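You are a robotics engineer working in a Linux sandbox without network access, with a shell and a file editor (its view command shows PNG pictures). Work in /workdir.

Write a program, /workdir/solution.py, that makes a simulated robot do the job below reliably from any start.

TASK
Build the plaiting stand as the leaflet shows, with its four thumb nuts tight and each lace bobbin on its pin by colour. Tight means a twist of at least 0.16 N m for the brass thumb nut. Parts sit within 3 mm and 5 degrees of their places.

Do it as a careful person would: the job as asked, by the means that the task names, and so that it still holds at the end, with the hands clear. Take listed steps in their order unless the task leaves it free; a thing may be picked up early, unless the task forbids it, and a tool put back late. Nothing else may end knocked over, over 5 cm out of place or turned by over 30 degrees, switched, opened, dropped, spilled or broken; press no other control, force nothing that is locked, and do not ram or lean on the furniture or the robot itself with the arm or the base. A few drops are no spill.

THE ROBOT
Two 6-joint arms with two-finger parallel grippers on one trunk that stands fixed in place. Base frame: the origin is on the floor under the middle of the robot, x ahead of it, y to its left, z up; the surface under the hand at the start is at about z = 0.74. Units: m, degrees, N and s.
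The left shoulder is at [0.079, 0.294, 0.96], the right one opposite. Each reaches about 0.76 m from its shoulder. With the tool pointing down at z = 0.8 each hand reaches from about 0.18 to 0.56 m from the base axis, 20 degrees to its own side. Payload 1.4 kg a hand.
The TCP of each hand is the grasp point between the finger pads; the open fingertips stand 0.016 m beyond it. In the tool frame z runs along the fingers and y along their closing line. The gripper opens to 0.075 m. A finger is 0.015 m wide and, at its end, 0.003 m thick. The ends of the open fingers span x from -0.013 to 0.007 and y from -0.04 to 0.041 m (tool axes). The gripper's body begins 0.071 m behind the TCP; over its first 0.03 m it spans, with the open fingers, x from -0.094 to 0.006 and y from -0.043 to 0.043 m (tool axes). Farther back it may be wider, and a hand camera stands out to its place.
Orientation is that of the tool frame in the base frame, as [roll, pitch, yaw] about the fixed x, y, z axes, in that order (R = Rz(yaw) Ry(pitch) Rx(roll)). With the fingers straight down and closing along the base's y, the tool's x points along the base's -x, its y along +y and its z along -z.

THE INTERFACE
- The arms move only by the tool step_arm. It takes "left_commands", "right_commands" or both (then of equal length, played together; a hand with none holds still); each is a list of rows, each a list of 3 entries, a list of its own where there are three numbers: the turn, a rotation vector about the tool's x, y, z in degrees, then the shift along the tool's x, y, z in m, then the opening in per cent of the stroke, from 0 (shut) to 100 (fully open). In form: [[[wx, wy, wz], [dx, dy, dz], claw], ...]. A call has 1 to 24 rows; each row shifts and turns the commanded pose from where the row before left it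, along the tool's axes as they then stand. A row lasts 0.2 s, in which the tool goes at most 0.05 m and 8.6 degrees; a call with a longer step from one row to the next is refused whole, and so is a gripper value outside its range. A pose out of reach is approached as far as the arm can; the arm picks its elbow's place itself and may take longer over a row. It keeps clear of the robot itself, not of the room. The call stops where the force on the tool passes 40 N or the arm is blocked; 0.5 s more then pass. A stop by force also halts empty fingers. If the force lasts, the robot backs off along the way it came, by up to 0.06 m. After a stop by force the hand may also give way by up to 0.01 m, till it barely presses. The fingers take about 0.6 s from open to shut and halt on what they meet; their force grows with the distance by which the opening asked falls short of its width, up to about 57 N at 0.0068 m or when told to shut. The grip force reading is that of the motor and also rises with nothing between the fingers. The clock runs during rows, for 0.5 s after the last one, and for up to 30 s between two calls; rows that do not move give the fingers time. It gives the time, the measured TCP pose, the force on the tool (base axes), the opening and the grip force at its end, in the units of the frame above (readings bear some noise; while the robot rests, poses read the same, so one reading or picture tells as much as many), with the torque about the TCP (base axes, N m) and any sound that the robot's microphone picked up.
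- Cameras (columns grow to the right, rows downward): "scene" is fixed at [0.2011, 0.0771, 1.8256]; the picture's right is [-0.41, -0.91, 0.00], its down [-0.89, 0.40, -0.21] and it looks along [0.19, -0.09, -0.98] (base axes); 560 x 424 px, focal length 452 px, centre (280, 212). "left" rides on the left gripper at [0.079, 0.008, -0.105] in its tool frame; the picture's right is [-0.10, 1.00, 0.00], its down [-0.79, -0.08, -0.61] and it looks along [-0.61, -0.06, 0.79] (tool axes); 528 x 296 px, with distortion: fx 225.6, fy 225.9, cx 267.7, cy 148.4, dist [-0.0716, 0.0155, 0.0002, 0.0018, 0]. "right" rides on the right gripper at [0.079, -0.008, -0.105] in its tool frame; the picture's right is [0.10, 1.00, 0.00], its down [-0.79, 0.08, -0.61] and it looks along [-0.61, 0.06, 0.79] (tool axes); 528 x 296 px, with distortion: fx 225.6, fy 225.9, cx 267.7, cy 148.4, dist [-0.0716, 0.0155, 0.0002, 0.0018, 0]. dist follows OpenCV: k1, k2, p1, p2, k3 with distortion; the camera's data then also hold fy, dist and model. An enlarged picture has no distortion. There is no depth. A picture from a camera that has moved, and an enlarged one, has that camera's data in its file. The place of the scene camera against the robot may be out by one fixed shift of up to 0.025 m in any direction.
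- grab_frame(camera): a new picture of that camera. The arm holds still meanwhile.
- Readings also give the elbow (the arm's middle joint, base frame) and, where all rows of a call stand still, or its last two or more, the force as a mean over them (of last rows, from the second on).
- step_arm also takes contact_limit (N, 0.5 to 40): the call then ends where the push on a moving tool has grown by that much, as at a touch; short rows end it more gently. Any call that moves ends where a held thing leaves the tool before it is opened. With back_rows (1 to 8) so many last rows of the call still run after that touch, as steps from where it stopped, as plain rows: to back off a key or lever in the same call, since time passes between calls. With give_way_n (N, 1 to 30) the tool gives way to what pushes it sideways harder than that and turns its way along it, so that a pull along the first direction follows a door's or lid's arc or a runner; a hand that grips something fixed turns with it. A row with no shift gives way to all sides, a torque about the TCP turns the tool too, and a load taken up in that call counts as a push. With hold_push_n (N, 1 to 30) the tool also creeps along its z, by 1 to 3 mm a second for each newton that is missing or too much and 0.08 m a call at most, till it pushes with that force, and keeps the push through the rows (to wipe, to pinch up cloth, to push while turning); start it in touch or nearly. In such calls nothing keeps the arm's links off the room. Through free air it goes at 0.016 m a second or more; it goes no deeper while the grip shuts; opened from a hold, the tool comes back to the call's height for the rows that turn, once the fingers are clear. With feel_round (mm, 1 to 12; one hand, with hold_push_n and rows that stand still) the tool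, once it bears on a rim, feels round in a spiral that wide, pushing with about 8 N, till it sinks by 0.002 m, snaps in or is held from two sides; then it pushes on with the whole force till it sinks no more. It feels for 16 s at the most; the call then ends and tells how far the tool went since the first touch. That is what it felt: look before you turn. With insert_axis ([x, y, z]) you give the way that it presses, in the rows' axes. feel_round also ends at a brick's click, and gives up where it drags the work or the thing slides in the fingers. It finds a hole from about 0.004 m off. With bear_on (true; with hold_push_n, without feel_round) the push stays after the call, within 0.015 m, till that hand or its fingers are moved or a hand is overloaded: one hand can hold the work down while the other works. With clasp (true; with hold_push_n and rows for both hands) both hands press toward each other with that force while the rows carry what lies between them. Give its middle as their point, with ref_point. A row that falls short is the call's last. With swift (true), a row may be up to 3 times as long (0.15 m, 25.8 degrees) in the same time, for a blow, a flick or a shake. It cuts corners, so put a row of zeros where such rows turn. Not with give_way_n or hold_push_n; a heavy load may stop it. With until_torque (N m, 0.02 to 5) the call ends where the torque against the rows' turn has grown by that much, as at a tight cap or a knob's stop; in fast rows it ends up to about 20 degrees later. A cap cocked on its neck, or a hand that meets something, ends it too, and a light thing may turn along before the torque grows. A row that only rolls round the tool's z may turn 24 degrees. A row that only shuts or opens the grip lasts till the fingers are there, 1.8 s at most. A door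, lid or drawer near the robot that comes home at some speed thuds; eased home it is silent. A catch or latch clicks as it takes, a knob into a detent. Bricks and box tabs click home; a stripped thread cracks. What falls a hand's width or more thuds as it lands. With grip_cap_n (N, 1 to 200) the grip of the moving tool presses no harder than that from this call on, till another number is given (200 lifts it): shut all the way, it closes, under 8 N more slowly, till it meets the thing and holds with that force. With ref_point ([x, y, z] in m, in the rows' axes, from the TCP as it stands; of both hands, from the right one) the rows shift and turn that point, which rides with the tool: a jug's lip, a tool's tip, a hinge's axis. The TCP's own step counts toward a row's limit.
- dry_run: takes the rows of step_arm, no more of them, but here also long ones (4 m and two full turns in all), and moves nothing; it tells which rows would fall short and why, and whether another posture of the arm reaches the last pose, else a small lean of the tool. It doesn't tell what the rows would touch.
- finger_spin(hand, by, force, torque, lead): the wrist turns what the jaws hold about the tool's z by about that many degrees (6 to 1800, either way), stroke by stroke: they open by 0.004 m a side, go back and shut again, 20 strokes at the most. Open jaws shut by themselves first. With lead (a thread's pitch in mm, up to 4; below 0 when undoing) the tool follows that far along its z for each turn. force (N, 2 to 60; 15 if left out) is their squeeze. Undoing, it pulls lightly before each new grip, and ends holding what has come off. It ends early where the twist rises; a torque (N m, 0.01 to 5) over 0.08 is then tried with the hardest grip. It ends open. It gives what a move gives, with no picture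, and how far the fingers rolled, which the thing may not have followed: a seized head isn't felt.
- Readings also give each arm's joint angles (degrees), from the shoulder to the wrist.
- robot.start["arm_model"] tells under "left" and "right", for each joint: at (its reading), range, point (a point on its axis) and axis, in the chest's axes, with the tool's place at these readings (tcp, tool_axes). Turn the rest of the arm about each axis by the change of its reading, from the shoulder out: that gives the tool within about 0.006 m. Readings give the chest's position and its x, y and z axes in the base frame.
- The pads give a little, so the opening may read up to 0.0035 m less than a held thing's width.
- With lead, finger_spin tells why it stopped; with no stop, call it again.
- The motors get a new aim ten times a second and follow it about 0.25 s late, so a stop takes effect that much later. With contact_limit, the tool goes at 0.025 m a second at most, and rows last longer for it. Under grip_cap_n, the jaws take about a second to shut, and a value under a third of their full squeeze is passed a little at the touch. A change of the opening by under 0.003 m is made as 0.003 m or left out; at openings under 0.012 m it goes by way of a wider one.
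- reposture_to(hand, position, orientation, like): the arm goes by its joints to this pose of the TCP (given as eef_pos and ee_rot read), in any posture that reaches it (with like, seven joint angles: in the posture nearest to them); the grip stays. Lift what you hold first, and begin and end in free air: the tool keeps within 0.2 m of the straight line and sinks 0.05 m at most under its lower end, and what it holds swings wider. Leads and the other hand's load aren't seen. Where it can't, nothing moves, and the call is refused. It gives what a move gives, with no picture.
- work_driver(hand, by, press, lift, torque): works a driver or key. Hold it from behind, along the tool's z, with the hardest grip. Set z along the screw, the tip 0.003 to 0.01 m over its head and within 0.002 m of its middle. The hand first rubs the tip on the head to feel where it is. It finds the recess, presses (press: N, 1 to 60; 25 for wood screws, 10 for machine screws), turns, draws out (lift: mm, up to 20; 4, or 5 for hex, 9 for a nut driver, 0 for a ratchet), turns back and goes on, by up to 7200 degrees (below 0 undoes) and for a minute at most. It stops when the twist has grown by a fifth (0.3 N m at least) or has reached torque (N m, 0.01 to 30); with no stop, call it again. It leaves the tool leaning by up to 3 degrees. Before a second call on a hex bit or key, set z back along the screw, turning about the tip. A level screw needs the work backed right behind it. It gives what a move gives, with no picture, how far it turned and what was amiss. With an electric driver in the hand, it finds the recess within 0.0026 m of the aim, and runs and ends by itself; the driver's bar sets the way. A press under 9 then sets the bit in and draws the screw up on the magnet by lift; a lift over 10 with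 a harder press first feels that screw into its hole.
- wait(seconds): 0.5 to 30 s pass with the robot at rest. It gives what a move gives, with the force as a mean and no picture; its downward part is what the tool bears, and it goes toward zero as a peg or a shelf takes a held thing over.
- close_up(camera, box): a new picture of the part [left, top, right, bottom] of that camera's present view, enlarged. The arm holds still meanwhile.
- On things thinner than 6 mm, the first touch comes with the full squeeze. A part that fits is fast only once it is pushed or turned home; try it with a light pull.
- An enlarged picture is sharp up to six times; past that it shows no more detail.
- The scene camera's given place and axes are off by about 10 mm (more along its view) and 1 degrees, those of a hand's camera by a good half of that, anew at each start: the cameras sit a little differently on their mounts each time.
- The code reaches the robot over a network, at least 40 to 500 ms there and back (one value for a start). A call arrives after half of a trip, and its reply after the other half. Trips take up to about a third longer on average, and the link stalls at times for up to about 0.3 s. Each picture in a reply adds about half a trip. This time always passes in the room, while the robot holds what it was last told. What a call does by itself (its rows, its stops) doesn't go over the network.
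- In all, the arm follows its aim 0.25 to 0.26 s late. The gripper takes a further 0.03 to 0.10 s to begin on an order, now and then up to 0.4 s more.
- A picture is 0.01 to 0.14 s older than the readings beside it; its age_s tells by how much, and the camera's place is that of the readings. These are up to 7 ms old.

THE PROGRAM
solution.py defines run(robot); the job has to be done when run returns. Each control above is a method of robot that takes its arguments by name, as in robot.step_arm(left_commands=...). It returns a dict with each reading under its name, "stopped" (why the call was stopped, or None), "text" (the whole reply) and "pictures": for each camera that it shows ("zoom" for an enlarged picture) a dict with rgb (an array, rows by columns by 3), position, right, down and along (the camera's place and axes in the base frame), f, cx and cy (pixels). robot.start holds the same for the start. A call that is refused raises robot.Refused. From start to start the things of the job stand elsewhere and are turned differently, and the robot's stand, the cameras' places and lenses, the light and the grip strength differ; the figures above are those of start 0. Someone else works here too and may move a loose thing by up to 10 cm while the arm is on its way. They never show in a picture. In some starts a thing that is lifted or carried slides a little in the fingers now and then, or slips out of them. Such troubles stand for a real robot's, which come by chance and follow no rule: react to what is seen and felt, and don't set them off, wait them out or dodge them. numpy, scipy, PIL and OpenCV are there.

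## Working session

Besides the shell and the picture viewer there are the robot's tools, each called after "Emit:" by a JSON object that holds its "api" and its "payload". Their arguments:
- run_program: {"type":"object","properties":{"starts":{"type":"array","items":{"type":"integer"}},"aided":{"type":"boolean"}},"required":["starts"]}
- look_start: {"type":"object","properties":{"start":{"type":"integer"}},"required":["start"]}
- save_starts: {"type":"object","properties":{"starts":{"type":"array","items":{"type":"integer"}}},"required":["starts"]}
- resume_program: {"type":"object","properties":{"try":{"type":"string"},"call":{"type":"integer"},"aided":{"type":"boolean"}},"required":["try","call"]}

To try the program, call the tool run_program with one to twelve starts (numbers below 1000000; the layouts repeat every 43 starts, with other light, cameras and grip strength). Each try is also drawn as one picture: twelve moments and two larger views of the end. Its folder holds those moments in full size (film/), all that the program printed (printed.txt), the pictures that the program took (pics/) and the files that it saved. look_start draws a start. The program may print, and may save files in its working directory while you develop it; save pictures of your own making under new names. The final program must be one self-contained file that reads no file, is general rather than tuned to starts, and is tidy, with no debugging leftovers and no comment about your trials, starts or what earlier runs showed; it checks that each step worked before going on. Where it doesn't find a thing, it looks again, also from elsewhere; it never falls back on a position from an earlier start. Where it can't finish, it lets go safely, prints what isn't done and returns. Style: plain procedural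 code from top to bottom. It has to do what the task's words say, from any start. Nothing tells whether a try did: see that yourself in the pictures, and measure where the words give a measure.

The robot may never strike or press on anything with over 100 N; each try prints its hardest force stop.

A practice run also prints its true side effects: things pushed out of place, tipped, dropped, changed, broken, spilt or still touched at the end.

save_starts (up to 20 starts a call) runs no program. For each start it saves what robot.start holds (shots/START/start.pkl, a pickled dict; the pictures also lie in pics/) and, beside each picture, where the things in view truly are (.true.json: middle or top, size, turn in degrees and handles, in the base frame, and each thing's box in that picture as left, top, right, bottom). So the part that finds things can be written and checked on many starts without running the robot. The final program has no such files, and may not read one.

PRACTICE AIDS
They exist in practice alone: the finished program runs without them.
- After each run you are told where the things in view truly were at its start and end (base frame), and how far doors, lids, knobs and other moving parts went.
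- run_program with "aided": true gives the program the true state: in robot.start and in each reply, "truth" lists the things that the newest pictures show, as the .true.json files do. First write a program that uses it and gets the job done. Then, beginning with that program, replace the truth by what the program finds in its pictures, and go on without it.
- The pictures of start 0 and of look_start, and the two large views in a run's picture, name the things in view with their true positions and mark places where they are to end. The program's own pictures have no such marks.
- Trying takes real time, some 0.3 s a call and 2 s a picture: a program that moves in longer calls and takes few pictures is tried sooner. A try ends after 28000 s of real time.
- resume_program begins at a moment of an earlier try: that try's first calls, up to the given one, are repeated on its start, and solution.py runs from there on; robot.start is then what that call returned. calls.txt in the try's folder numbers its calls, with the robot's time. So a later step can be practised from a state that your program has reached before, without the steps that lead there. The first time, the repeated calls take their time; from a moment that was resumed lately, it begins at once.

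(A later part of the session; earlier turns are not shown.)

Emit:
{"api": "run_program", "payload": {"starts": [30,31,32,33,34,35,36,37,38,39,40,41]}}

```text
start 30: the program ran to its end; ended at 1909 s after 828 calls; force stops 0; side effects: none; picture: runs/043_start30/film.png
truly, at the start (base frame, m): plaiting stand foot middle [0.453, 0.05, 0.784], turned 70.0 degrees; brass counterweight middle [0.255, -0.009, 0.76], turned 13.0 degrees; brass counterweight middle [0.245, -0.088, 0.76], turned -158.0 degrees; stand leg middle [0.53, -0.13, 0.823], turned -90.0 degrees; stand leg middle [0.53, -0.182, 0.823], turned -90.0 degrees; stand leg middle [0.53, -0.234, 0.823], turned -90.0 degrees; stand leg middle [0.53, -0.286, 0.823], turned -90.0 degrees; round stand top middle [0.47, 0.245, 0.784], turned -90.0 degrees; white lace guide middle [0.3, 0.07, 0.764], turned -90.0 degrees; red lace bobbin middle [0.375, -0.177, 0.771], turned -90.0 degrees; red lace bobbin middle [0.445, -0.234, 0.771], turned -90.0 degrees; black lace bobbin middle [0.427, -0.091, 0.771], turned -93.0 degrees; black lace bobbin middle [0.376, -0.378, 0.757], turned 128.0 degrees; teal lace bobbin middle [0.399, -0.287, 0.771], turned -134.0 degrees; teal lace bobbin middle [0.375, -0.12, 0.771], turned -90.0 degrees; orange lace bobbin middle [0.367, -0.24, 0.771], turned -70.0 degrees
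truly, at the end (base frame, m): plaiting stand foot middle [0.453, 0.05, 0.784], turned 70.0 degrees; brass counterweight middle [0.453, 0.049, 0.791], turned 39.0 degrees; brass counterweight middle [0.452, 0.05, 0.803], turned -118.0 degrees; stand leg middle [0.433, 0.093, 0.839], turned -23.0 degrees; stand leg middle [0.409, 0.03, 0.839], turned -22.0 degrees; stand leg middle [0.496, 0.07, 0.839], turned -22.0 degrees; stand leg middle [0.473, 0.006, 0.839], turned -20.0 degrees; round stand top middle [0.453, 0.051, 0.901], turned -111.0 degrees; white lace guide middle [0.452, 0.051, 0.897], turned -21.0 degrees; red lace bobbin middle [0.506, 0.002, 0.916], turned -67.0 degrees; red lace bobbin middle [0.525, 0.053, 0.916], turned -65.0 degrees; black lace bobbin middle [0.502, 0.103, 0.916], turned -97.0 degrees; black lace bobbin middle [0.451, 0.122, 0.916], turned -162.0 degrees; teal lace bobbin middle [0.4, 0.1, 0.916], turned -80.0 degrees; teal lace bobbin middle [0.381, 0.048, 0.916], turned -68.0 degrees; orange lace bobbin middle [0.455, -0.021, 0.916], turned -45.0 degrees
The stand is built.

start 31: the program ran to its end; ended at 2429 s after 1097 calls; force stops 0; side effects: none; picture: runs/043_start31/film.png
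truly, at the start (base frame, m): plaiting stand foot middle [0.545, 0.065, 0.784], turned -90.0 degrees; brass counterweight middle [0.426, 0.042, 0.76], turned 25.0 degrees; brass counterweight middle [0.402, 0.141, 0.76], turned 164.0 degrees; stand leg middle [0.63, -0.08, 0.823], turned -90.0 degrees; stand leg middle [0.63, -0.132, 0.823], turned -90.0 degrees; stand leg middle [0.63, -0.184, 0.823], turned -90.0 degrees; stand leg middle [0.63, -0.236, 0.823], turned -90.0 degrees; round stand top middle [0.57, 0.295, 0.784], turned -90.0 degrees; white lace guide middle [0.355, 0.273, 0.764], turned 50.0 degrees; red lace bobbin middle [0.475, -0.127, 0.771], turned -90.0 degrees; red lace bobbin middle [0.545, -0.184, 0.771], turned -90.0 degrees; black lace bobbin middle [0.545, -0.07, 0.771], turned -90.0 degrees; black lace bobbin middle [0.475, -0.241, 0.771], turned -90.0 degrees; teal lace bobbin middle [0.563, -0.316, 0.757], turned -152.0 degrees; teal lace bobbin middle [0.506, -0.075, 0.771], turned 178.0 degrees; orange lace bobbin middle [0.475, -0.184, 0.771], turned -90.0 degrees
truly, at the end (base frame, m): plaiting stand foot middle [0.545, 0.065, 0.784], turned -90.0 degrees; brass counterweight middle [0.545, 0.065, 0.791], turned 23.0 degrees; brass counterweight middle [0.545, 0.065, 0.803], turned 164.0 degrees; stand leg middle [0.511, 0.099, 0.839], turned -93.0 degrees; stand leg middle [0.511, 0.031, 0.839], turned -92.0 degrees; stand leg middle [0.579, 0.099, 0.839], turned -93.0 degrees; stand leg middle [0.579, 0.031, 0.839], turned -91.0 degrees; round stand top middle [0.545, 0.066, 0.901], turned -90.0 degrees; white lace guide middle [0.545, 0.066, 0.897], turned 29.0 degrees; red lace bobbin middle [0.479, 0.094, 0.916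], turned -70.0 degrees; red lace bobbin middle [0.479, 0.039, 0.916], turned -61.0 degrees; black lace bobbin middle [0.517, 0.0, 0.916], turned -150.0 degrees; black lace bobbin middle [0.572, 0.0, 0.916], turned -76.0 degrees; teal lace bobbin middle [0.611, 0.093, 0.916], turned -34.0 degrees; teal lace bobbin middle [0.612, 0.039, 0.916], turned 175.0 degrees; orange lace bobbin middle [0.573, 0.133, 0.916], turned -60.0 degrees
Trying again: the top does not go onto its seat
Trying again: the nut does not go onto its seat
Trying again: the way to the bobbin is blocked
Trying again: the right hand did not get through
Trying again: the right hand did not get through
The stand is built.

start 32: the program ran to its end; ended at 2107 s after 867 calls; force stops 0; side effects: none; picture: runs/043_start32/film.png
truly, at the start (base frame, m): plaiting stand foot middle [0.399, 0.166, 0.784], turned -88.0 degrees; brass counterweight middle [0.214, -0.014, 0.76], turned 39.0 degrees; brass counterweight middle [0.225, 0.097, 0.76], turned 68.0 degrees; stand leg middle [0.488, 0.024, 0.823], turned -88.0 degrees; stand leg middle [0.49, -0.028, 0.823], turned -88.0 degrees; stand leg middle [0.491, -0.08, 0.823], turned -88.0 degrees; stand leg middle [0.493, -0.132, 0.823], turned -88.0 degrees; round stand top middle [0.417, 0.397, 0.784], turned -88.0 degrees; white lace guide middle [0.222, 0.189, 0.764], turned 108.0 degrees; red lace bobbin middle [0.335, -0.028, 0.771], turned -88.0 degrees; red lace bobbin middle [0.381, -0.122, 0.771], turned -170.0 degrees; black lace bobbin middle [0.402, 0.021, 0.771], turned -101.0 degrees; black lace bobbin middle [0.339, -0.212, 0.757], turned 121.0 degrees; teal lace bobbin middle [0.4, -0.171, 0.771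], turned -30.0 degrees; teal lace bobbin middle [0.342, 0.054, 0.771], turned -54.0 degrees; orange lace bobbin middle [0.326, -0.074, 0.771], turned -52.0 degrees
truly, at the end (base frame, m): plaiting stand foot middle [0.398, 0.166, 0.784], turned -89.0 degrees; brass counterweight middle [0.399, 0.166, 0.803], turned 131.0 degrees; brass counterweight middle [0.398, 0.166, 0.791], turned 129.0 degrees; stand leg middle [0.433, 0.133, 0.839], turned -90.0 degrees; stand leg middle [0.432, 0.201, 0.839], turned -91.0 degrees; stand leg middle [0.364, 0.199, 0.839], turned -91.0 degrees; stand leg middle [0.365, 0.131, 0.839], turned -1.0 degrees; round stand top middle [0.399, 0.166, 0.901], turned -89.0 degrees; white lace guide middle [0.398, 0.166, 0.897], turned -101.0 degrees; red lace bobbin middle [0.333, 0.137, 0.916], turned -58.0 degrees; red lace bobbin middle [0.331, 0.192, 0.916], turned -150.0 degrees; black lace bobbin middle [0.428, 0.101, 0.916], turned -115.0 degrees; black lace bobbin middle [0.373, 0.099, 0.916], turned 167.0 degrees; teal lace bobbin middle [0.466, 0.14, 0.916], turned 3.0 degrees; teal lace bobbin middle [0.465, 0.195, 0.916], turned -67.0 degrees; orange lace bobbin middle [0.425, 0.233, 0.916], turned -6.0 degrees
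Trying again: the stand is not where it was
Trying again: the bobbin is not well between the fingers
The stand is built.

start 33: the program ran to its end; ended at 2251 s after 922 calls; force stops 0; side effects: none; picture: runs/043_start33/film.png
truly, at the start (base frame, m): plaiting stand foot middle [0.495, 0.015, 0.784], turned -90.0 degrees; brass counterweight middle [0.386, -0.123, 0.76], turned -97.0 degrees; brass counterweight middle [0.316, -0.175, 0.76], turned 16.0 degrees; stand leg middle [0.58, -0.13, 0.823], turned -90.0 degrees; stand leg middle [0.58, -0.182, 0.823], turned -90.0 degrees; stand leg middle [0.58, -0.234, 0.823], turned -90.0 degrees; stand leg middle [0.58, -0.286, 0.823], turned -90.0 degrees; round stand top middle [0.52, 0.245, 0.784], turned -90.0 degrees; white lace guide middle [0.311, 0.051, 0.764], turned 147.0 degrees; red lace bobbin middle [0.439, -0.191, 0.771], turned -176.0 degrees; red lace bobbin middle [0.495, -0.234, 0.771], turned -90.0 degrees; black lace bobbin middle [0.495, -0.12, 0.771], turned -90.0 degrees; black lace bobbin middle [0.457, -0.341, 0.771], turned 51.0 degrees; teal lace bobbin middle [0.528, -0.318, 0.771], turned -148.0 degrees; teal lace bobbin middle [0.448, -0.097, 0.771], turned 55.0 degrees; orange lace bobbin middle [0.425, -0.234, 0.771], turned -90.0 degrees
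truly, at the end (base frame, m): plaiting stand foot middle [0.495, 0.015, 0.784], turned -90.0 degrees; brass counterweight middle [0.495, 0.015, 0.803], turned -82.0 degrees; brass counterweight middle [0.495, 0.015, 0.791], turned 45.0 degrees; stand leg middle [0.461, 0.049, 0.839], turned -92.0 degrees; stand leg middle [0.461, -0.019, 0.839], turned -92.0 degrees; stand leg middle [0.529, 0.049, 0.839], turned -92.0 degrees; stand leg middle [0.529, -0.019, 0.839], turned -91.0 degrees; round stand top middle [0.495, 0.015, 0.901], turned -91.0 degrees; white lace guide middle [0.495, 0.015, 0.897], turned 178.0 degrees; red lace bobbin middle [0.428, -0.012, 0.916], turned -162.0 degrees; red lace bobbin middle [0.428, 0.043, 0.916], turned -46.0 degrees; black lace bobbin middle [0.466, -0.051, 0.916], turned -61.0 degrees; black lace bobbin middle [0.522, -0.052, 0.916], turned 99.0 degrees; teal lace bobbin middle [0.561, -0.013, 0.916], turned -118.0 degrees; teal lace bobbin middle [0.562, 0.042, 0.916], turned 34.0 degrees; orange lace bobbin middle [0.468, 0.082, 0.916], turned -62.0 degrees
The stand is built.

start 34: the program ran to its end; ended at 1807 s after 806 calls; force stops 0; side effects: none; picture: runs/043_start34/film.png
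truly, at the start (base frame, m): plaiting stand foot middle [0.495, 0.115, 0.784], turned -90.0 degrees; brass counterweight middle [0.375, 0.042, 0.76], turned 4.0 degrees; brass counterweight middle [0.32, -0.039, 0.76], turned -70.0 degrees; stand leg middle [0.58, -0.03, 0.823], turned -90.0 degrees; stand leg middle [0.58, -0.082, 0.823], turned -90.0 degrees; stand leg middle [0.58, -0.134, 0.823], turned -90.0 degrees; stand leg middle [0.58, -0.186, 0.823], turned -90.0 degrees; round stand top middle [0.52, 0.345, 0.784], turned -90.0 degrees; white lace guide middle [0.302, 0.14, 0.764], turned -82.0 degrees; red lace bobbin middle [0.404, -0.087, 0.771], turned 24.0 degrees; red lace bobbin middle [0.531, -0.211, 0.771], turned -46.0 degrees; black lace bobbin middle [0.495, -0.02, 0.771], turned -90.0 degrees; black lace bobbin middle [0.403, -0.272, 0.757], turned -124.0 degrees; teal lace bobbin middle [0.485, -0.233, 0.771], turned -176.0 degrees; teal lace bobbin middle [0.437, 0.006, 0.771], turned -34.0 degrees; orange lace bobbin middle [0.427, -0.16, 0.771], turned 43.0 degrees
truly, at the end (base frame, m): plaiting stand foot middle [0.495, 0.115, 0.784], turned -90.0 degrees; brass counterweight middle [0.494, 0.115, 0.791], turned 17.0 degrees; brass counterweight middle [0.495, 0.115, 0.803], turned -41.0 degrees; stand leg middle [0.529, 0.149, 0.839], turned -92.0 degrees; stand leg middle [0.461, 0.149, 0.839], turned -92.0 degrees; stand leg middle [0.46, 0.081, 0.839], turned -93.0 degrees; stand leg middle [0.528, 0.081, 0.839], turned -90.0 degrees; round stand top middle [0.495, 0.115, 0.901], turned -91.0 degrees; white lace guide middle [0.495, 0.115, 0.897], turned -37.0 degrees; red lace bobbin middle [0.428, 0.089, 0.916], turned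 39.0 degrees; red lace bobbin middle [0.429, 0.143, 0.916], turned -17.0 degrees; black lace bobbin middle [0.467, 0.049, 0.916], turned -76.0 degrees; black lace bobbin middle [0.522, 0.048, 0.916], turned -99.0 degrees; teal lace bobbin middle [0.562, 0.142, 0.916], turned -161.0 degrees; teal lace bobbin middle [0.561, 0.087, 0.916], turned -36.0 degrees; orange lace bobbin middle [0.468, 0.182, 0.916], turned 88.0 degrees
The stand is built.

start 35: the program ran to its end; ended at 2300 s after 1008 calls; force stops 0; side effects: none; picture: runs/043_start35/film.png
truly, at the start (base frame, m): plaiting stand foot middle [0.545, -0.035, 0.784], turned -90.0 degrees; brass counterweight middle [0.362, 0.105, 0.76], turned 32.0 degrees; brass counterweight middle [0.338, -0.065, 0.76], turned -61.0 degrees; stand leg middle [0.63, -0.18, 0.823], turned -90.0 degrees; stand leg middle [0.63, -0.232, 0.823], turned -90.0 degrees; stand leg middle [0.63, -0.284, 0.823], turned -90.0 degrees; stand leg middle [0.63, -0.336, 0.823], turned -90.0 degrees; round stand top middle [0.57, 0.195, 0.784], turned -90.0 degrees; white lace guide middle [0.4, 0.02, 0.764], turned -90.0 degrees; red lace bobbin middle [0.475, -0.227, 0.771], turned -90.0 degrees; red lace bobbin middle [0.526, -0.26, 0.771], turned -101.0 degrees; black lace bobbin middle [0.545, -0.17, 0.771], turned -90.0 degrees; black lace bobbin middle [0.486, -0.375, 0.771], turned -39.0 degrees; teal lace bobbin middle [0.577, -0.34, 0.771], turned 21.0 degrees; teal lace bobbin middle [0.504, -0.181, 0.771], turned -172.0 degrees; orange lace bobbin middle [0.475, -0.284, 0.771], turned -90.0 degrees
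truly, at the end (base frame, m): plaiting stand foot middle [0.545, -0.035, 0.784], turned -90.0 degrees; brass counterweight middle [0.546, -0.035, 0.803], turned 16.0 degrees; brass counterweight middle [0.545, -0.035, 0.791], turned -76.0 degrees; stand leg middle [0.511, -0.07, 0.839], turned -92.0 degrees; stand leg middle [0.512, -0.001, 0.839], turned -91.0 degrees; stand leg middle [0.579, -0.001, 0.839], turned -91.0 degrees; stand leg middle [0.579, -0.07, 0.839], turned -92.0 degrees; round stand top middle [0.545, -0.035, 0.901], turned -90.0 degrees; white lace guide middle [0.545, -0.035, 0.897], turned -135.0 degrees; red lace bobbin middle [0.479, -0.063, 0.916], turned -76.0 degrees; red lace bobbin middle [0.478, -0.008, 0.916], turned -71.0 degrees; black lace bobbin middle [0.518, -0.102, 0.916], turned -75.0 degrees; black lace bobbin middle [0.573, -0.102, 0.916], turned -8.0 degrees; teal lace bobbin middle [0.612, -0.062, 0.916], turned 49.0 degrees; teal lace bobbin middle [0.612, -0.008, 0.916], turned -174.0 degrees; orange lace bobbin middle [0.573, 0.032, 0.916], turned -85.0 degrees
Trying again: the bobbin has left the fingers
The stand is built.

start 36: the program ran to its end; ended at 2018 s after 869 calls; force stops 0; side effects: none; picture: runs/043_start36/film.png
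truly, at the start (base frame, m): plaiting stand foot middle [0.495, 0.115, 0.784], turned -90.0 degrees; brass counterweight middle [0.364, 0.06, 0.76], turned 15.0 degrees; brass counterweight middle [0.359, -0.04, 0.76], turned -57.0 degrees; stand leg middle [0.58, -0.03, 0.823], turned -90.0 degrees; stand leg middle [0.58, -0.082, 0.823], turned -90.0 degrees; stand leg middle [0.58, -0.134, 0.823], turned -90.0 degrees; stand leg middle [0.58, -0.186, 0.823], turned -90.0 degrees; round stand top middle [0.52, 0.345, 0.784], turned -90.0 degrees; white lace guide middle [0.33, 0.155, 0.764], turned -75.0 degrees; red lace bobbin middle [0.425, -0.077, 0.771], turned -90.0 degrees; red lace bobbin middle [0.483, -0.178, 0.771], turned -158.0 degrees; black lace bobbin middle [0.495, -0.02, 0.771], turned -90.0 degrees; black lace bobbin middle [0.438, -0.268, 0.757], turned 34.0 degrees; teal lace bobbin middle [0.527, -0.278, 0.752], turned 17.0 degrees; teal lace bobbin middle [0.425, -0.02, 0.771], turned -90.0 degrees; orange lace bobbin middle [0.435, -0.168, 0.771], turned 55.0 degrees
truly, at the end (base frame, m): plaiting stand foot middle [0.495, 0.115, 0.784], turned -90.0 degrees; brass counterweight middle [0.494, 0.115, 0.803], turned 30.0 degrees; brass counterweight middle [0.494, 0.115, 0.791], turned -43.0 degrees; stand leg middle [0.529, 0.149, 0.839], turned -92.0 degrees; stand leg middle [0.461, 0.149, 0.839], turned -93.0 degrees; stand leg middle [0.461, 0.081, 0.839], turned -92.0 degrees; stand leg middle [0.529, 0.081, 0.839], turned -91.0 degrees; round stand top middle [0.495, 0.116, 0.901], turned -91.0 degrees; white lace guide middle [0.494, 0.116, 0.897], turned -61.0 degrees; red lace bobbin middle [0.427, 0.09, 0.916], turned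 -76.0 degrees; red lace bobbin middle [0.429, 0.144, 0.916], turned -130.0 degrees; black lace bobbin middle [0.466, 0.05, 0.916], turned -92.0 degrees; black lace bobbin middle [0.521, 0.049, 0.916], turned 63.0 degrees; teal lace bobbin middle [0.562, 0.142, 0.916], turned 78.0 degrees; teal lace bobbin middle [0.56, 0.087, 0.916], turned -61.0 degrees; orange lace bobbin middle [0.524, 0.182, 0.916], turned 84.0 degrees
Trying again: the left hand did not get through
Trying again: the left hand did not get through
The stand is built.

start 37: the program ran to its end; ended at 2941 s after 1560 calls; force stops 0; side effects: none; picture: runs/043_start37/film.png
truly, at the start (base frame, m): plaiting stand foot middle [0.545, 0.165, 0.784], turned -90.0 degrees; brass counterweight middle [0.389, 0.3, 0.76], turned -76.0 degrees; brass counterweight middle [0.361, -0.003, 0.76], turned 87.0 degrees; stand leg middle [0.63, 0.02, 0.823], turned -90.0 degrees; stand leg middle [0.63, -0.032, 0.823], turned -90.0 degrees; stand leg middle [0.63, -0.084, 0.823], turned -90.0 degrees; stand leg middle [0.63, -0.136, 0.823], turned -90.0 degrees; round stand top middle [0.57, 0.395, 0.784], turned -90.0 degrees; white lace guide middle [0.392, 0.19, 0.764], turned 102.0 degrees; red lace bobbin middle [0.475, -0.027, 0.771], turned -90.0 degrees; red lace bobbin middle [0.585, -0.115, 0.771], turned 92.0 degrees; black lace bobbin middle [0.529, 0.059, 0.771], turned 135.0 degrees; black lace bobbin middle [0.466, -0.239, 0.757], turned 130.0 degrees; teal lace bobbin middle [0.532, -0.189, 0.771], turned 178.0 degrees; teal lace bobbin middle [0.475, 0.03, 0.771], turned -90.0 degrees; orange lace bobbin middle [0.456, -0.071, 0.771], turned 162.0 degrees
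truly, at the end (base frame, m): plaiting stand foot middle [0.545, 0.165, 0.784], turned -91.0 degrees; brass counterweight middle [0.545, 0.165, 0.791], turned -91.0 degrees; brass counterweight middle [0.545, 0.165, 0.803], turned 116.0 degrees; stand leg middle [0.579, 0.131, 0.839], turned -91.0 degrees; stand leg middle [0.579, 0.199, 0.839], turned -92.0 degrees; stand leg middle [0.511, 0.2, 0.839], turned -91.0 degrees; stand leg middle [0.51, 0.131, 0.84], turned -92.0 degrees; round stand top middle [0.544, 0.166, 0.901], turned -91.0 degrees; white lace guide middle [0.392, 0.19, 0.764], turned 102.0 degrees; red lace bobbin middle [0.475, -0.027, 0.771], turned -90.0 degrees; red lace bobbin middle [0.585, -0.115, 0.771], turned 92.0 degrees; black lace bobbin middle [0.529, 0.059, 0.771], turned 135.0 degrees; black lace bobbin middle [0.466, -0.239, 0.757], turned 130.0 degrees; teal lace bobbin middle [0.532, -0.189, 0.771], turned 178.0 degrees; teal lace bobbin middle [0.475, 0.03, 0.771], turned -90.0 degrees; orange lace bobbin middle [0.456, -0.071, 0.771], turned 162.0 degrees
solution.py:486: RuntimeWarning: divide by zero encountered in divide
  got = sample(edge_field(pic, blur), Q[..., :2] / Q[..., 2:] * np.float32(pic.f) + pic.c.astype(np.float32))
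Trying again: the stand is not where it was
Trying again: a nut is not to be found
Trying again: a nut is not to be found
Trying again: a nut is not to be found
Trying again: a nut is not to be found
Stopped: a nut could not be fitted
Not done: nut, guide, teal bobbin, orange bobbin, orange bobbin, red bobbin, red bobbin, black bobbin, black bobbin, teal bobbin

start 38: the program ran to its end; ended at 1699 s after 789 calls; force stops 0; side effects: none; picture: runs/043_start38/film.png
truly, at the start (base frame, m): plaiting stand foot middle [0.495, 0.165, 0.784], turned -90.0 degrees; brass counterweight middle [0.377, 0.063, 0.76], turned 10.0 degrees; brass counterweight middle [0.31, 0.063, 0.76], turned -179.0 degrees; stand leg middle [0.58, 0.02, 0.823], turned -90.0 degrees; stand leg middle [0.58, -0.032, 0.823], turned -90.0 degrees; stand leg middle [0.58, -0.084, 0.823], turned -90.0 degrees; stand leg middle [0.58, -0.136, 0.823], turned -90.0 degrees; round stand top middle [0.52, 0.395, 0.784], turned -90.0 degrees; white lace guide middle [0.369, 0.186, 0.764], turned -70.0 degrees; red lace bobbin middle [0.425, -0.027, 0.771], turned -90.0 degrees; red lace bobbin middle [0.476, -0.078, 0.771], turned 160.0 degrees; black lace bobbin middle [0.482, 0.026, 0.771], turned 175.0 degrees; black lace bobbin middle [0.426, -0.177, 0.771], turned 154.0 degrees; teal lace bobbin middle [0.477, -0.226, 0.757], turned 63.0 degrees; teal lace bobbin middle [0.425, 0.03, 0.771], turned -90.0 degrees; orange lace bobbin middle [0.414, -0.117, 0.771], turned -23.0 degrees
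truly, at the end (base frame, m): plaiting stand foot middle [0.495, 0.165, 0.784], turned -90.0 degrees; brass counterweight middle [0.495, 0.165, 0.803], turned 25.0 degrees; brass counterweight middle [0.494, 0.165, 0.791], turned -150.0 degrees; stand leg middle [0.529, 0.131, 0.839], turned -91.0 degrees; stand leg middle [0.529, 0.199, 0.839], turned -92.0 degrees; stand leg middle [0.461, 0.199, 0.839], turned -93.0 degrees; stand leg middle [0.461, 0.131, 0.839], turned -2.0 degrees; round stand top middle [0.495, 0.166, 0.901], turned -91.0 degrees; white lace guide middle [0.496, 0.166, 0.897], turned -61.0 degrees; red lace bobbin middle [0.428, 0.139, 0.916], turned -60.0 degrees; red lace bobbin middle [0.429, 0.194, 0.916], turned -167.0 degrees; black lace bobbin middle [0.466, 0.1, 0.916], turned 147.0 degrees; black lace bobbin middle [0.521, 0.098, 0.916], turned 168.0 degrees; teal lace bobbin middle [0.562, 0.192, 0.916], turned 78.0 degrees; teal lace bobbin middle [0.561, 0.137, 0.916], turned -76.0 degrees; orange lace bobbin middle [0.523, 0.232, 0.916], turned 21.0 degrees
The stand is built.

start 39: the program ran to its end; ended at 2203 s after 890 calls; force stops 0; side effects: none; picture: runs/043_start39/film.png
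truly, at the start (base frame, m): plaiting stand foot middle [0.495, 0.015, 0.784], turned -90.0 degrees; brass counterweight middle [0.383, -0.03, 0.76], turned 13.0 degrees; brass counterweight middle [0.305, -0.112, 0.76], turned 87.0 degrees; stand leg middle [0.58, -0.13, 0.823], turned -90.0 degrees; stand leg middle [0.58, -0.182, 0.823], turned -90.0 degrees; stand leg middle [0.58, -0.234, 0.823], turned -90.0 degrees; stand leg middle [0.58, -0.286, 0.823], turned -90.0 degrees; round stand top middle [0.52, 0.245, 0.784], turned -90.0 degrees; white lace guide middle [0.36, 0.086, 0.764], turned 88.0 degrees; red lace bobbin middle [0.425, -0.194, 0.771], turned -178.0 degrees; red lace bobbin middle [0.495, -0.234, 0.771], turned -90.0 degrees; black lace bobbin middle [0.497, -0.1, 0.771], turned 162.0 degrees; black lace bobbin middle [0.464, -0.288, 0.771], turned 57.0 degrees; teal lace bobbin middle [0.503, -0.373, 0.757], turned -19.0 degrees; teal lace bobbin middle [0.424, -0.09, 0.771], turned 1.0 degrees; orange lace bobbin middle [0.433, -0.244, 0.771], turned 89.0 degrees
truly, at the end (base frame, m): plaiting stand foot middle [0.495, 0.015, 0.784], turned -90.0 degrees; brass counterweight middle [0.495, 0.015, 0.791], turned 28.0 degrees; brass counterweight middle [0.495, 0.015, 0.803], turned 81.0 degrees; stand leg middle [0.461, 0.049, 0.839], turned -93.0 degrees; stand leg middle [0.461, -0.019, 0.839], turned -92.0 degrees; stand leg middle [0.529, 0.049, 0.839], turned -91.0 degrees; stand leg middle [0.529, -0.019, 0.839], turned -90.0 degrees; round stand top middle [0.494, 0.016, 0.901], turned -90.0 degrees; white lace guide middle [0.494, 0.015, 0.897], turned 102.0 degrees; red lace bobbin middle [0.427, -0.012, 0.916], turned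 -149.0 degrees; red lace bobbin middle [0.428, 0.043, 0.916], turned -61.0 degrees; black lace bobbin middle [0.467, -0.051, 0.916], turned 86.0 degrees; black lace bobbin middle [0.521, -0.051, 0.916], turned 86.0 degrees; teal lace bobbin middle [0.56, -0.012, 0.916], turned 25.0 degrees; teal lace bobbin middle [0.561, 0.042, 0.916], turned -1.0 degrees; orange lace bobbin middle [0.467, 0.083, 0.916], turned 118.0 degrees
Trying again: the weight has left the fingers
The stand is built.

start 40: the program ran to its end; ended at 1867 s after 836 calls; force stops 0; side effects: none; picture: runs/043_start40/film.png
truly, at the start (base frame, m): plaiting stand foot middle [0.445, 0.115, 0.784], turned -90.0 degrees; brass counterweight middle [0.236, 0.021, 0.76], turned -172.0 degrees; brass counterweight middle [0.264, -0.063, 0.76], turned 162.0 degrees; stand leg middle [0.53, -0.03, 0.823], turned -90.0 degrees; stand leg middle [0.53, -0.082, 0.823], turned -90.0 degrees; stand leg middle [0.53, -0.134, 0.823], turned -90.0 degrees; stand leg middle [0.53, -0.186, 0.823], turned -90.0 degrees; round stand top middle [0.47, 0.345, 0.784], turned -90.0 degrees; white lace guide middle [0.278, 0.187, 0.764], turned 105.0 degrees; red lace bobbin middle [0.375, -0.077, 0.771], turned -90.0 degrees; red lace bobbin middle [0.493, -0.173, 0.771], turned 89.0 degrees; black lace bobbin middle [0.445, -0.02, 0.771], turned -90.0 degrees; black lace bobbin middle [0.414, -0.193, 0.771], turned 54.0 degrees; teal lace bobbin middle [0.467, -0.276, 0.752], turned 178.0 degrees; teal lace bobbin middle [0.372, -0.03, 0.771], turned -65.0 degrees; orange lace bobbin middle [0.375, -0.134, 0.771], turned -90.0 degrees
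truly, at the end (base frame, m): plaiting stand foot middle [0.445, 0.115, 0.784], turned -90.0 degrees; brass counterweight middle [0.444, 0.115, 0.803], turned -127.0 degrees; brass counterweight middle [0.444, 0.115, 0.791], turned -168.0 degrees; stand leg middle [0.479, 0.081, 0.839], turned -92.0 degrees; stand leg middle [0.479, 0.149, 0.839], turned -93.0 degrees; stand leg middle [0.411, 0.149, 0.839], turned -93.0 degrees; stand leg middle [0.411, 0.081, 0.839], turned -3.0 degrees; round stand top middle [0.445, 0.116, 0.901], turned -90.0 degrees; white lace guide middle [0.444, 0.116, 0.897], turned -166.0 degrees; red lace bobbin middle [0.378, 0.088, 0.916], turned -75.0 degrees; red lace bobbin middle [0.378, 0.143, 0.916], turned 134.0 degrees; black lace bobbin middle [0.418, 0.049, 0.916], turned -135.0 degrees; black lace bobbin middle [0.473, 0.049, 0.916], turned 83.0 degrees; teal lace bobbin middle [0.511, 0.143, 0.916], turned -51.0 degrees; teal lace bobbin middle [0.511, 0.088, 0.916], turned -50.0 degrees; orange lace bobbin middle [0.417, 0.182, 0.916], turned -46.0 degrees
Trying again: no way is open to take a nut
The stand is built.

start 41: the program ran to its end; ended at 2794 s after 1065 calls; force stops 0; side effects: none; picture: runs/043_start41/film.png
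truly, at the start (base frame, m): plaiting stand foot middle [0.395, 0.115, 0.784], turned -90.0 degrees; brass counterweight middle [0.245, 0.075, 0.76], turned -90.0 degrees; brass counterweight middle [0.221, 0.015, 0.76], turned 64.0 degrees; stand leg middle [0.48, -0.03, 0.823], turned -90.0 degrees; stand leg middle [0.48, -0.082, 0.823], turned -90.0 degrees; stand leg middle [0.48, -0.134, 0.823], turned -90.0 degrees; stand leg middle [0.48, -0.186, 0.823], turned -90.0 degrees; round stand top middle [0.42, 0.345, 0.784], turned -90.0 degrees; white lace guide middle [0.201, 0.372, 0.764], turned -24.0 degrees; red lace bobbin middle [0.325, -0.077, 0.771], turned -90.0 degrees; red lace bobbin middle [0.395, -0.134, 0.771], turned -90.0 degrees; black lace bobbin middle [0.378, 0.008, 0.771], turned -104.0 degrees; black lace bobbin middle [0.355, -0.274, 0.757], turned 105.0 degrees; teal lace bobbin middle [0.422, -0.236, 0.771], turned 158.0 degrees; teal lace bobbin middle [0.331, 0.001, 0.771], turned 8.0 degrees; orange lace bobbin middle [0.325, -0.134, 0.771], turned -90.0 degrees
truly, at the end (base frame, m): plaiting stand foot middle [0.395, 0.115, 0.784], turned -90.0 degrees; brass counterweight middle [0.395, 0.115, 0.791], turned -60.0 degrees; brass counterweight middle [0.395, 0.115, 0.803], turned 35.0 degrees; stand leg middle [0.429, 0.149, 0.839], turned -93.0 degrees; stand leg middle [0.361, 0.149, 0.839], turned -93.0 degrees; stand leg middle [0.361, 0.081, 0.839], turned -2.0 degrees; stand leg middle [0.429, 0.081, 0.839], turned -1.0 degrees; round stand top middle [0.395, 0.115, 0.901], turned -91.0 degrees; white lace guide middle [0.395, 0.116, 0.897], turned 96.0 degrees; red lace bobbin middle [0.325, -0.077, 0.771], turned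 -90.0 degrees; red lace bobbin middle [0.395, -0.134, 0.771], turned -90.0 degrees; black lace bobbin middle [0.269, -0.04, 0.766], turned -60.0 degrees; black lace bobbin middle [0.422, 0.048, 0.916], turned 152.0 degrees; teal lace bobbin middle [0.462, 0.087, 0.916], turned -173.0 degrees; teal lace bobbin middle [0.462, 0.142, 0.916], turned -37.0 degrees; orange lace bobbin middle [0.325, -0.134, 0.771], turned -90.0 degrees
Trying again: the stand is not where it was
Trying again: the stand is not where it was
Trying again: the nut has left the fingers
Trying again: the nut does not go onto its seat
Trying again: the nut does not go onto its seat
Trying again: the bobbin does not go onto its seat
Trying again: the bobbin is not on its seat
Stopped: a bobbin could not be fitted
Not done: orange bobbin, orange bobbin, red bobbin, red bobbin, black bobbin
```

```bash
cd /workdir/runs; for d in 043_start*; do echo $d $(grep checkpoint $d/log.txt | tail -1 | grep -o "t=.*") ; done; cd /workdir/dev; python3 brief.py 043_start37 | tail -70
```

```text
043_start30 t=1893.1 wall=19:35:45 cpu=161
043_start31 t=2420.1 wall=20:07:15 cpu=298
043_start32 t=2094.6 wall=19:32:44 cpu=226
043_start33 t=2232.8 wall=19:54:39 cpu=253
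043_start34 t=1792.4 wall=19:35:57 cpu=187
043_start35 t=2289.2 wall=20:09:23 cpu=203
043_start36 t=2001.8 wall=19:32:16 cpu=242
043_start37 t=2936.8 wall=20:08:34 cpu=868
043_start38 t=1689.9 wall=19:22:57 cpu=178
043_start39 t=2183.9 wall=19:54:55 cpu=208
043_start40 t=1853.3 wall=19:29:06 cpu=206
043_start41 t=2711.2 wall=20:05:40 cpu=347
weight[left 15] i0.76(0.5,0.4,0.1) g-0.7 c36.3 |H170 a(0.4,0.0,-9.1) s11.7 s1.1 P0.76(-0.0,-0.0,0.7) =set_weight@178/281s
 weight[left 15] i0.77(-2.9,1.6,0.0) g0.2 c36.3 |H194 a(-1.1,0.2,-8.0) s1.1 P0.8(-0.0,0.1,0.1) =set_weight@201/315s
 leg[left 50] i0.88(0.3,-0.7,-0.1) g0.7 c17.1 |H215 a(8.2,-1.2,0.7) a(0.5,-0.6,-6.3) s1.0 P0.73(0.0,-0.1,-0.7) =set_leg@225/365s
 leg[left 55] i0.84(3.7,-1.0,-0.3) g0.8 c17.3 HOLD0.8(1.6,-0.0,-0.6,0.1,4.0,-0.1) |H241 a(7.4,-0.6,1.0) a(-1.5,0.3,-7.9) s3.4 s3.2 P0.71(0.0,0.1,1.2) =set_leg@252/410s
 leg[right 55] i0.86(1.9,2.7,0.3) g0.8 c17.1 |H269 a(6.8,2.2,0.0) a(1.5,-0.6,-1.4) s1.8 s-0.0 P0.76(0.0,-0.1,0.6) =set_leg@280/460s
 leg[left 65] i0.81(1.0,-0.0,-0.0) g-0.1 c17.3 HOLD0.54(0.2,-0.1,-0.1,0.1,0.1,-0.2) |H300 a(6.4,0.8,0.9) STAND0.48/0.72(0.1,-0.1,-0.1,0.0,-0.0,-0.0) HOLD0.77(1.9,0.0,-0.8,0.1,6.0,-0.1) a(7.2,-0.9,0.6) a(4.6,-0.2,0.5) a(-0.8,0.5,-0.5) s12.6 a(3.6,-3.7,1.2) a(-1.6,-0.1,-6.6) s1.0 P0.73(0.0,0.2,-0.1) =set_leg@323/531s
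 top[left 20] i0.82(-0.0,3.3,0.4) g-1.5 c60.2 |H344 a(1.7,-1.5,-0.6) a(1.5,0.8,0.6) a(1.8,0.7,0.6) a(-0.8,-0.0,0.2) a(-1.5,-0.8,0.6) a(-0.7,0.0,0.3) a(-1.3,0.6,0.7) a(-0.4,1.2,0.5) a(-1.1,0.9,0.4) a(-1.7,-0.0,0.3) a(-2.7,0.5,0.3) a(-0.7,-3.9,-0.2) s24.3 a(1.6,-3.5,-0.6) s24.4 a(-0.8,2.2,0.6) a(1.1,-0.7,0.1) a(1.4,-1.5,-0.1) s24.3 |H384 a(-1.8,-0.6,-7.9) s8.0 s1.2 P0.74(-0.1,-0.1,0.1) =set_top@392/642s
 nut[left 30] i0.79(-0.1,0.2,0.1) g0.4 c18.4 |H410 a(0.6,1.9,-5.5) STAND0.47/0.52(-0.7,1.2,-0.4,-0.0,-0.0,0.0) P0.72(0.1,0.4,-0.3) =placed_nut@418/681s
 strokes left 35 37 -73 . . . . . . . . . . . . . . . . . . . STOP: LEFT STOPPED IN ROW 18 (LEFT HAND): THE TORQUE GREW BY . STOP: LEFT STOPPED IN ROW 5 (LEFT HAND): THE TORQUE GREW BY  . 0.02 0.17 0.22 0.23 0.27 0.36 STAND0.48/0.62(-0.6,0.9,1.1,-0.1,0.1,-0.1) P0.64(0.1,-0.5,0.6) =set_nut@478/895s
 nut[left 25] i0.81(0.7,0.3,0.1) g0.4 c19.0 |H492 a(-0.0,0.1,-4.6) P0.7(0.1,0.4,-0.3) =placed_nut@500/930s
 strokes left 35 49 -71 . . . . . . . . . . . . . STAND0.48/0.61(0.1,0.6,-0.0,-0.0,0.0,0.2) STAND0.48/0.61(0.2,0.7,-0.1,0.0,0.0,0.3) SEEK STAND 0.58 [ 0.1  1.1 -0.3  0.   0.   0.1] TROUBLE THE STAND IS NOT WHERE IT WAS =trouble@536/1076s
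 =placed_nut@537/1077s
 strokes left 35 49 -71 . . . . . STOP: LEFT STOPPED IN ROW 9 (LEFT HAND): THE TORQUE GREW BY  . 0.12 0.15 0.2 0.24 0.28 0.27 0.3 P0.68(-0.1,-0.6,0.8) =set_nut@568/1154s
 nut[left 15] i0.8(1.6,2.0,0.1) g-0.8 c18.4 |H581 a(-0.3,0.6,-1.9) a(1.2,-0.4,-4.4) P0.73(-0.0,-0.3,0.8) =placed_nut@592/1190s
 strokes left 15 39 -81 . . . . . . . . . . . . . . . . . STOP: LEFT STOPPED IN ROW 17 (LEFT HAND): THE TORQUE GREW BY . 0.1 0.03 0.13 0.12 0.13 0.17 STOP: LEFT STOPPED IN ROW 5 (LEFT HAND): THE TORQUE GREW BY  . 0.15 0.19 0.15 0.18 0.21 0.23 0.35 0.35 P0.6(0.0,-0.5,-0.2) =set_nut@660/1400s
 TROUBLE A NUT IS NOT TO BE FOUND =trouble@882/1785s
 TROUBLE A NUT IS NOT TO BE FOUND =trouble@1110/2165s
 TROUBLE A NUT IS NOT TO BE FOUND =trouble@1333/2550s
 TROUBLE A NUT IS NOT TO BE FOUND =trouble@1559/2936s
```

```bash
cd /workdir/dev; python3 brief.py 043_start41 | cut -c1-220 | tail -90
```

```text
weight[left 0] i0.79(1.1,-0.2,0.1) g0.0 c37.0 |H96 a(0.1,-0.0,-9.6) s7.3 s-0.1 P0.79(0.0,0.2,0.2) =set_weight@104/192s
 weight[left -15] i0.84(1.3,1.3,0.3) g0.3 c36.9 |H118 a(0.2,-0.7,-7.3) s1.9 s-0.7 P0.83(0.3,-0.1,1.1) =set_weight@126/236s
 leg[right 25] i0.87(-2.8,2.8,0.0) g0.6 c17.0 |H144 a(0.7,2.5,-0.9) s12.3 a(0.7,1.5,-9.6) s-0.3 P0.74(0.1,0.1,-0.8) =set_leg@155/324s
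 leg[left 30] i0.79(2.2,1.2,-0.1) g-1.3 c17.0 HOLD0.8(2.1,-0.2,4.1,0.0,-0.1,-0.1) |H173 a(2.3,0.2,0.2) a(0.5,-0.2,-8.6) s0.5 P0.76(0.0,0.1,-0.3) =set_leg@183/389s
 leg[right 10] i0.79(-2.0,2.4,-0.1) g0.7 c17.0 |H199 a(1.9,4.6,0.7) a(1.3,2.7,0.7) a(1.2,3.0,0.7) a(0.7,3.2,0.3) a(1.2,2.2,0.7) a(0.9,0.8,-0.4) s4.4 s1.8 s2.0 P0.86(-0.0,0.0,-0.5) =set_leg@223/466s
 leg[left 40] i0.78(4.6,1.7,-0.0) g1.4 c17.0 |H241 a(2.2,-0.3,-1.2) s3.0 s-1.3 P0.75(-0.0,0.0,-0.7) =set_leg@249/527s
 top[left 10] i0.84(0.8,2.4,-0.0) g-0.7 c60.0 |H266 a(0.1,-1.6,-2.3) s18.6 s16.9 s16.6 STAND0.2/0.85(1.6,-1.6,0.8,0.0,0.1,-0.3) STAND0.27/0.86(4.5,-2.8,0.8,0.1,0.1,-0.1) SEEK STAND 0.33 [10.6 -8.9  0.6 -0.   0.  -2.9] TR
 =set_top@277/580s
 nut[left 15] i0.79(-0.3,1.3,-0.0) g-0.5 c18.4 STAND0.23/0.56(6.4,-0.1,1.6,0.0,0.1,-0.2) STAND0.25/0.56(6.5,-0.3,2.0,0.0,0.1,0.1) SEEK STAND 0.76 [-0.3  1.2  0.6 -0.   0.  -0.5] |H297 a(0.5,-0.7,-2.3) P0.74(0.0,-0.0,0.6)
 strokes left 15 29 -91 . . . . . . . . . . . . . . . . . . STOP: LEFT STOPPED IN ROW 6 (LEFT HAND): THE TORQUE GREW BY  . 0.16 0.18 0.26 0.23 0.31 0.37 P0.71(0.0,0.1,-0.1) =set_nut@365/845s
 nut[left 10] i0.82(0.2,0.3,-0.0) g-0.2 c18.4 |H379 a(-0.6,0.0,-3.6) P0.71(0.1,0.2,0.0) =placed_nut@387/891s
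 strokes left 15 38 -82 . . . . . . . . . . . . . . . . . . STOP: LEFT STOPPED IN ROW 7 (LEFT HAND): THE TORQUE GREW BY  . 0.1 0.22 0.23 0.26 0.33 P0.74(0.0,-0.0,0.5) =set_nut@446/1106s
 nut[left 10] i0.74(1.2,-0.5,-0.0) g0.9 c18.4 |H462 a(-0.8,0.7,-3.5) P0.73(-0.2,-0.2,-0.2) =placed_nut@470/1154s
 strokes left 15 24 -96 . . . . . . . . . . . . . . . . . . STOP: LEFT STOPPED IN ROW 6 (LEFT HAND): THE TORQUE GREW BY  . 0.24 0.15 0.27 0.19 0.28 0.25 0.34 P0.77(-0.1,-0.3,0.4) =set_nut@528/1364s
 nut[left 5] i0.63(2.1,2.0,-0.0) g-0.5 c19.4 STOP: LEFT STOPPED IN ROW 5 (LEFT HAND): THE HELD THING LEFT TROUBLE THE NUT HAS LEFT THE FINGERS =trouble@540/1390s
 nut[left 55] i0.74(-1.2,-2.0,0.0) g0.7 c18.3 nut[left 10] i0.71(0.2,1.9,1.5) g-0.1 c18.3 |H593 a(-0.2,-0.5,-9.9) a(-0.2,-0.1,-10) TROUBLE THE NUT DOES NOT GO ONTO ITS SEAT =trouble@601/1530s
 nut[right -40] i0.16(-10,7.7,-0.1) nut[left 10] i0.74(2.3,1.7,0.0) g-0.2 c19.7 |H634 a(0.3,-0.2,-9.2) a(-0.7,0.2,-9.4) TROUBLE THE NUT DOES NOT GO ONTO ITS SEAT =trouble@642/1643s
 nut[right -40] i0.73(-1.0,0.1,0.0) g0.8 c18.3 nut[right 90] i0.18(9.0,4.1,6.3) nut[left 10] i0.7(1.0,0.4,0.0) g0.5 c19.4 |H723 a(0.1,-0.5,-3.9) P0.72(-0.1,-0.1,0.6) =placed_nut@731/1927s
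 strokes left 15 33 -87 . . . . . . . . . . . . . . . . . . STOP: LEFT STOPPED IN ROW 4 (LEFT HAND): THE TORQUE GREW BY  . 0.2 0.25 0.23 0.21 0.37 0.36 P0.77(0.0,-0.2,0.1) =set_nut@788/2141s
 guide[left -15] i0.73(-0.3,1.3,0.0) g-0.2 c56.4 |H806 a(-0.1,0.1,-9.5) s0.7 P0.68(-0.2,0.4,0.7) =set_guide@813/2196s
 bobbin[right 35] i0.86(-1.6,2.2,-0.3) g-1.0 c24.0 |H828 a(-0.2,0.1,-10) s0.5 P0.73(0.1,0.0,0.4) =set_bobbin@835/2251s
 bobbin[right 20] i0.84(-0.9,0.3,-0.2) g0.6 c24.1 HOLD0.86(0.9,-0.0,3.5,0.1,-0.7,-0.1) |H848 a(-0.1,-0.4,-9.3) s0.4 P0.81(-0.0,0.1,-0.1) =set_bobbin@855/2299s
 bobbin[right 45] i0.86(-1.2,0.8,-0.4) g-0.4 c24.0 |H868 a(-0.3,-1.0,-0.2) a(-0.9,0.1,2.3) a(-2.8,-2.8,0.5) s18.4 a(-1.8,-1.6,1.1) s18.1 a(-0.3,-2.5,3.2) HOLD0.64(-2.8,0.0,-1.8,0.0,0.1,-0.0) a(-6.3,-6.1,1.8) s18.1 s18.2 
 bobbin[left 45] i0.88(2.3,-1.4,1.9) g0.8 c24.9 |H967 a(-0.2,-0.5,-8.9) s-0.2 P0.77(0.0,-0.1,0.3) =set_bobbin@974/2560s
 bobbin[right 55] i0.82(-3.5,-1.1,-0.0) g0.4 c23.8 HOLD0.71(5.0,0.1,-2.6,0.1,-1.2,-0.3) |H991 a(3.3,4.7,-0.8) a(2.6,2.8,-0.6) a(2.8,2.5,-0.5) a(1.2,1.4,-0.5) a(1.5,1.8,-0.3) a(1.2,1.5,-0.3) a(0.9,0.8,-0.4) a(0.6,1.3,-0.4
 bobbin[left 90] i0.7(3.1,-0.8,0.2) g-0.6 c33.5
```

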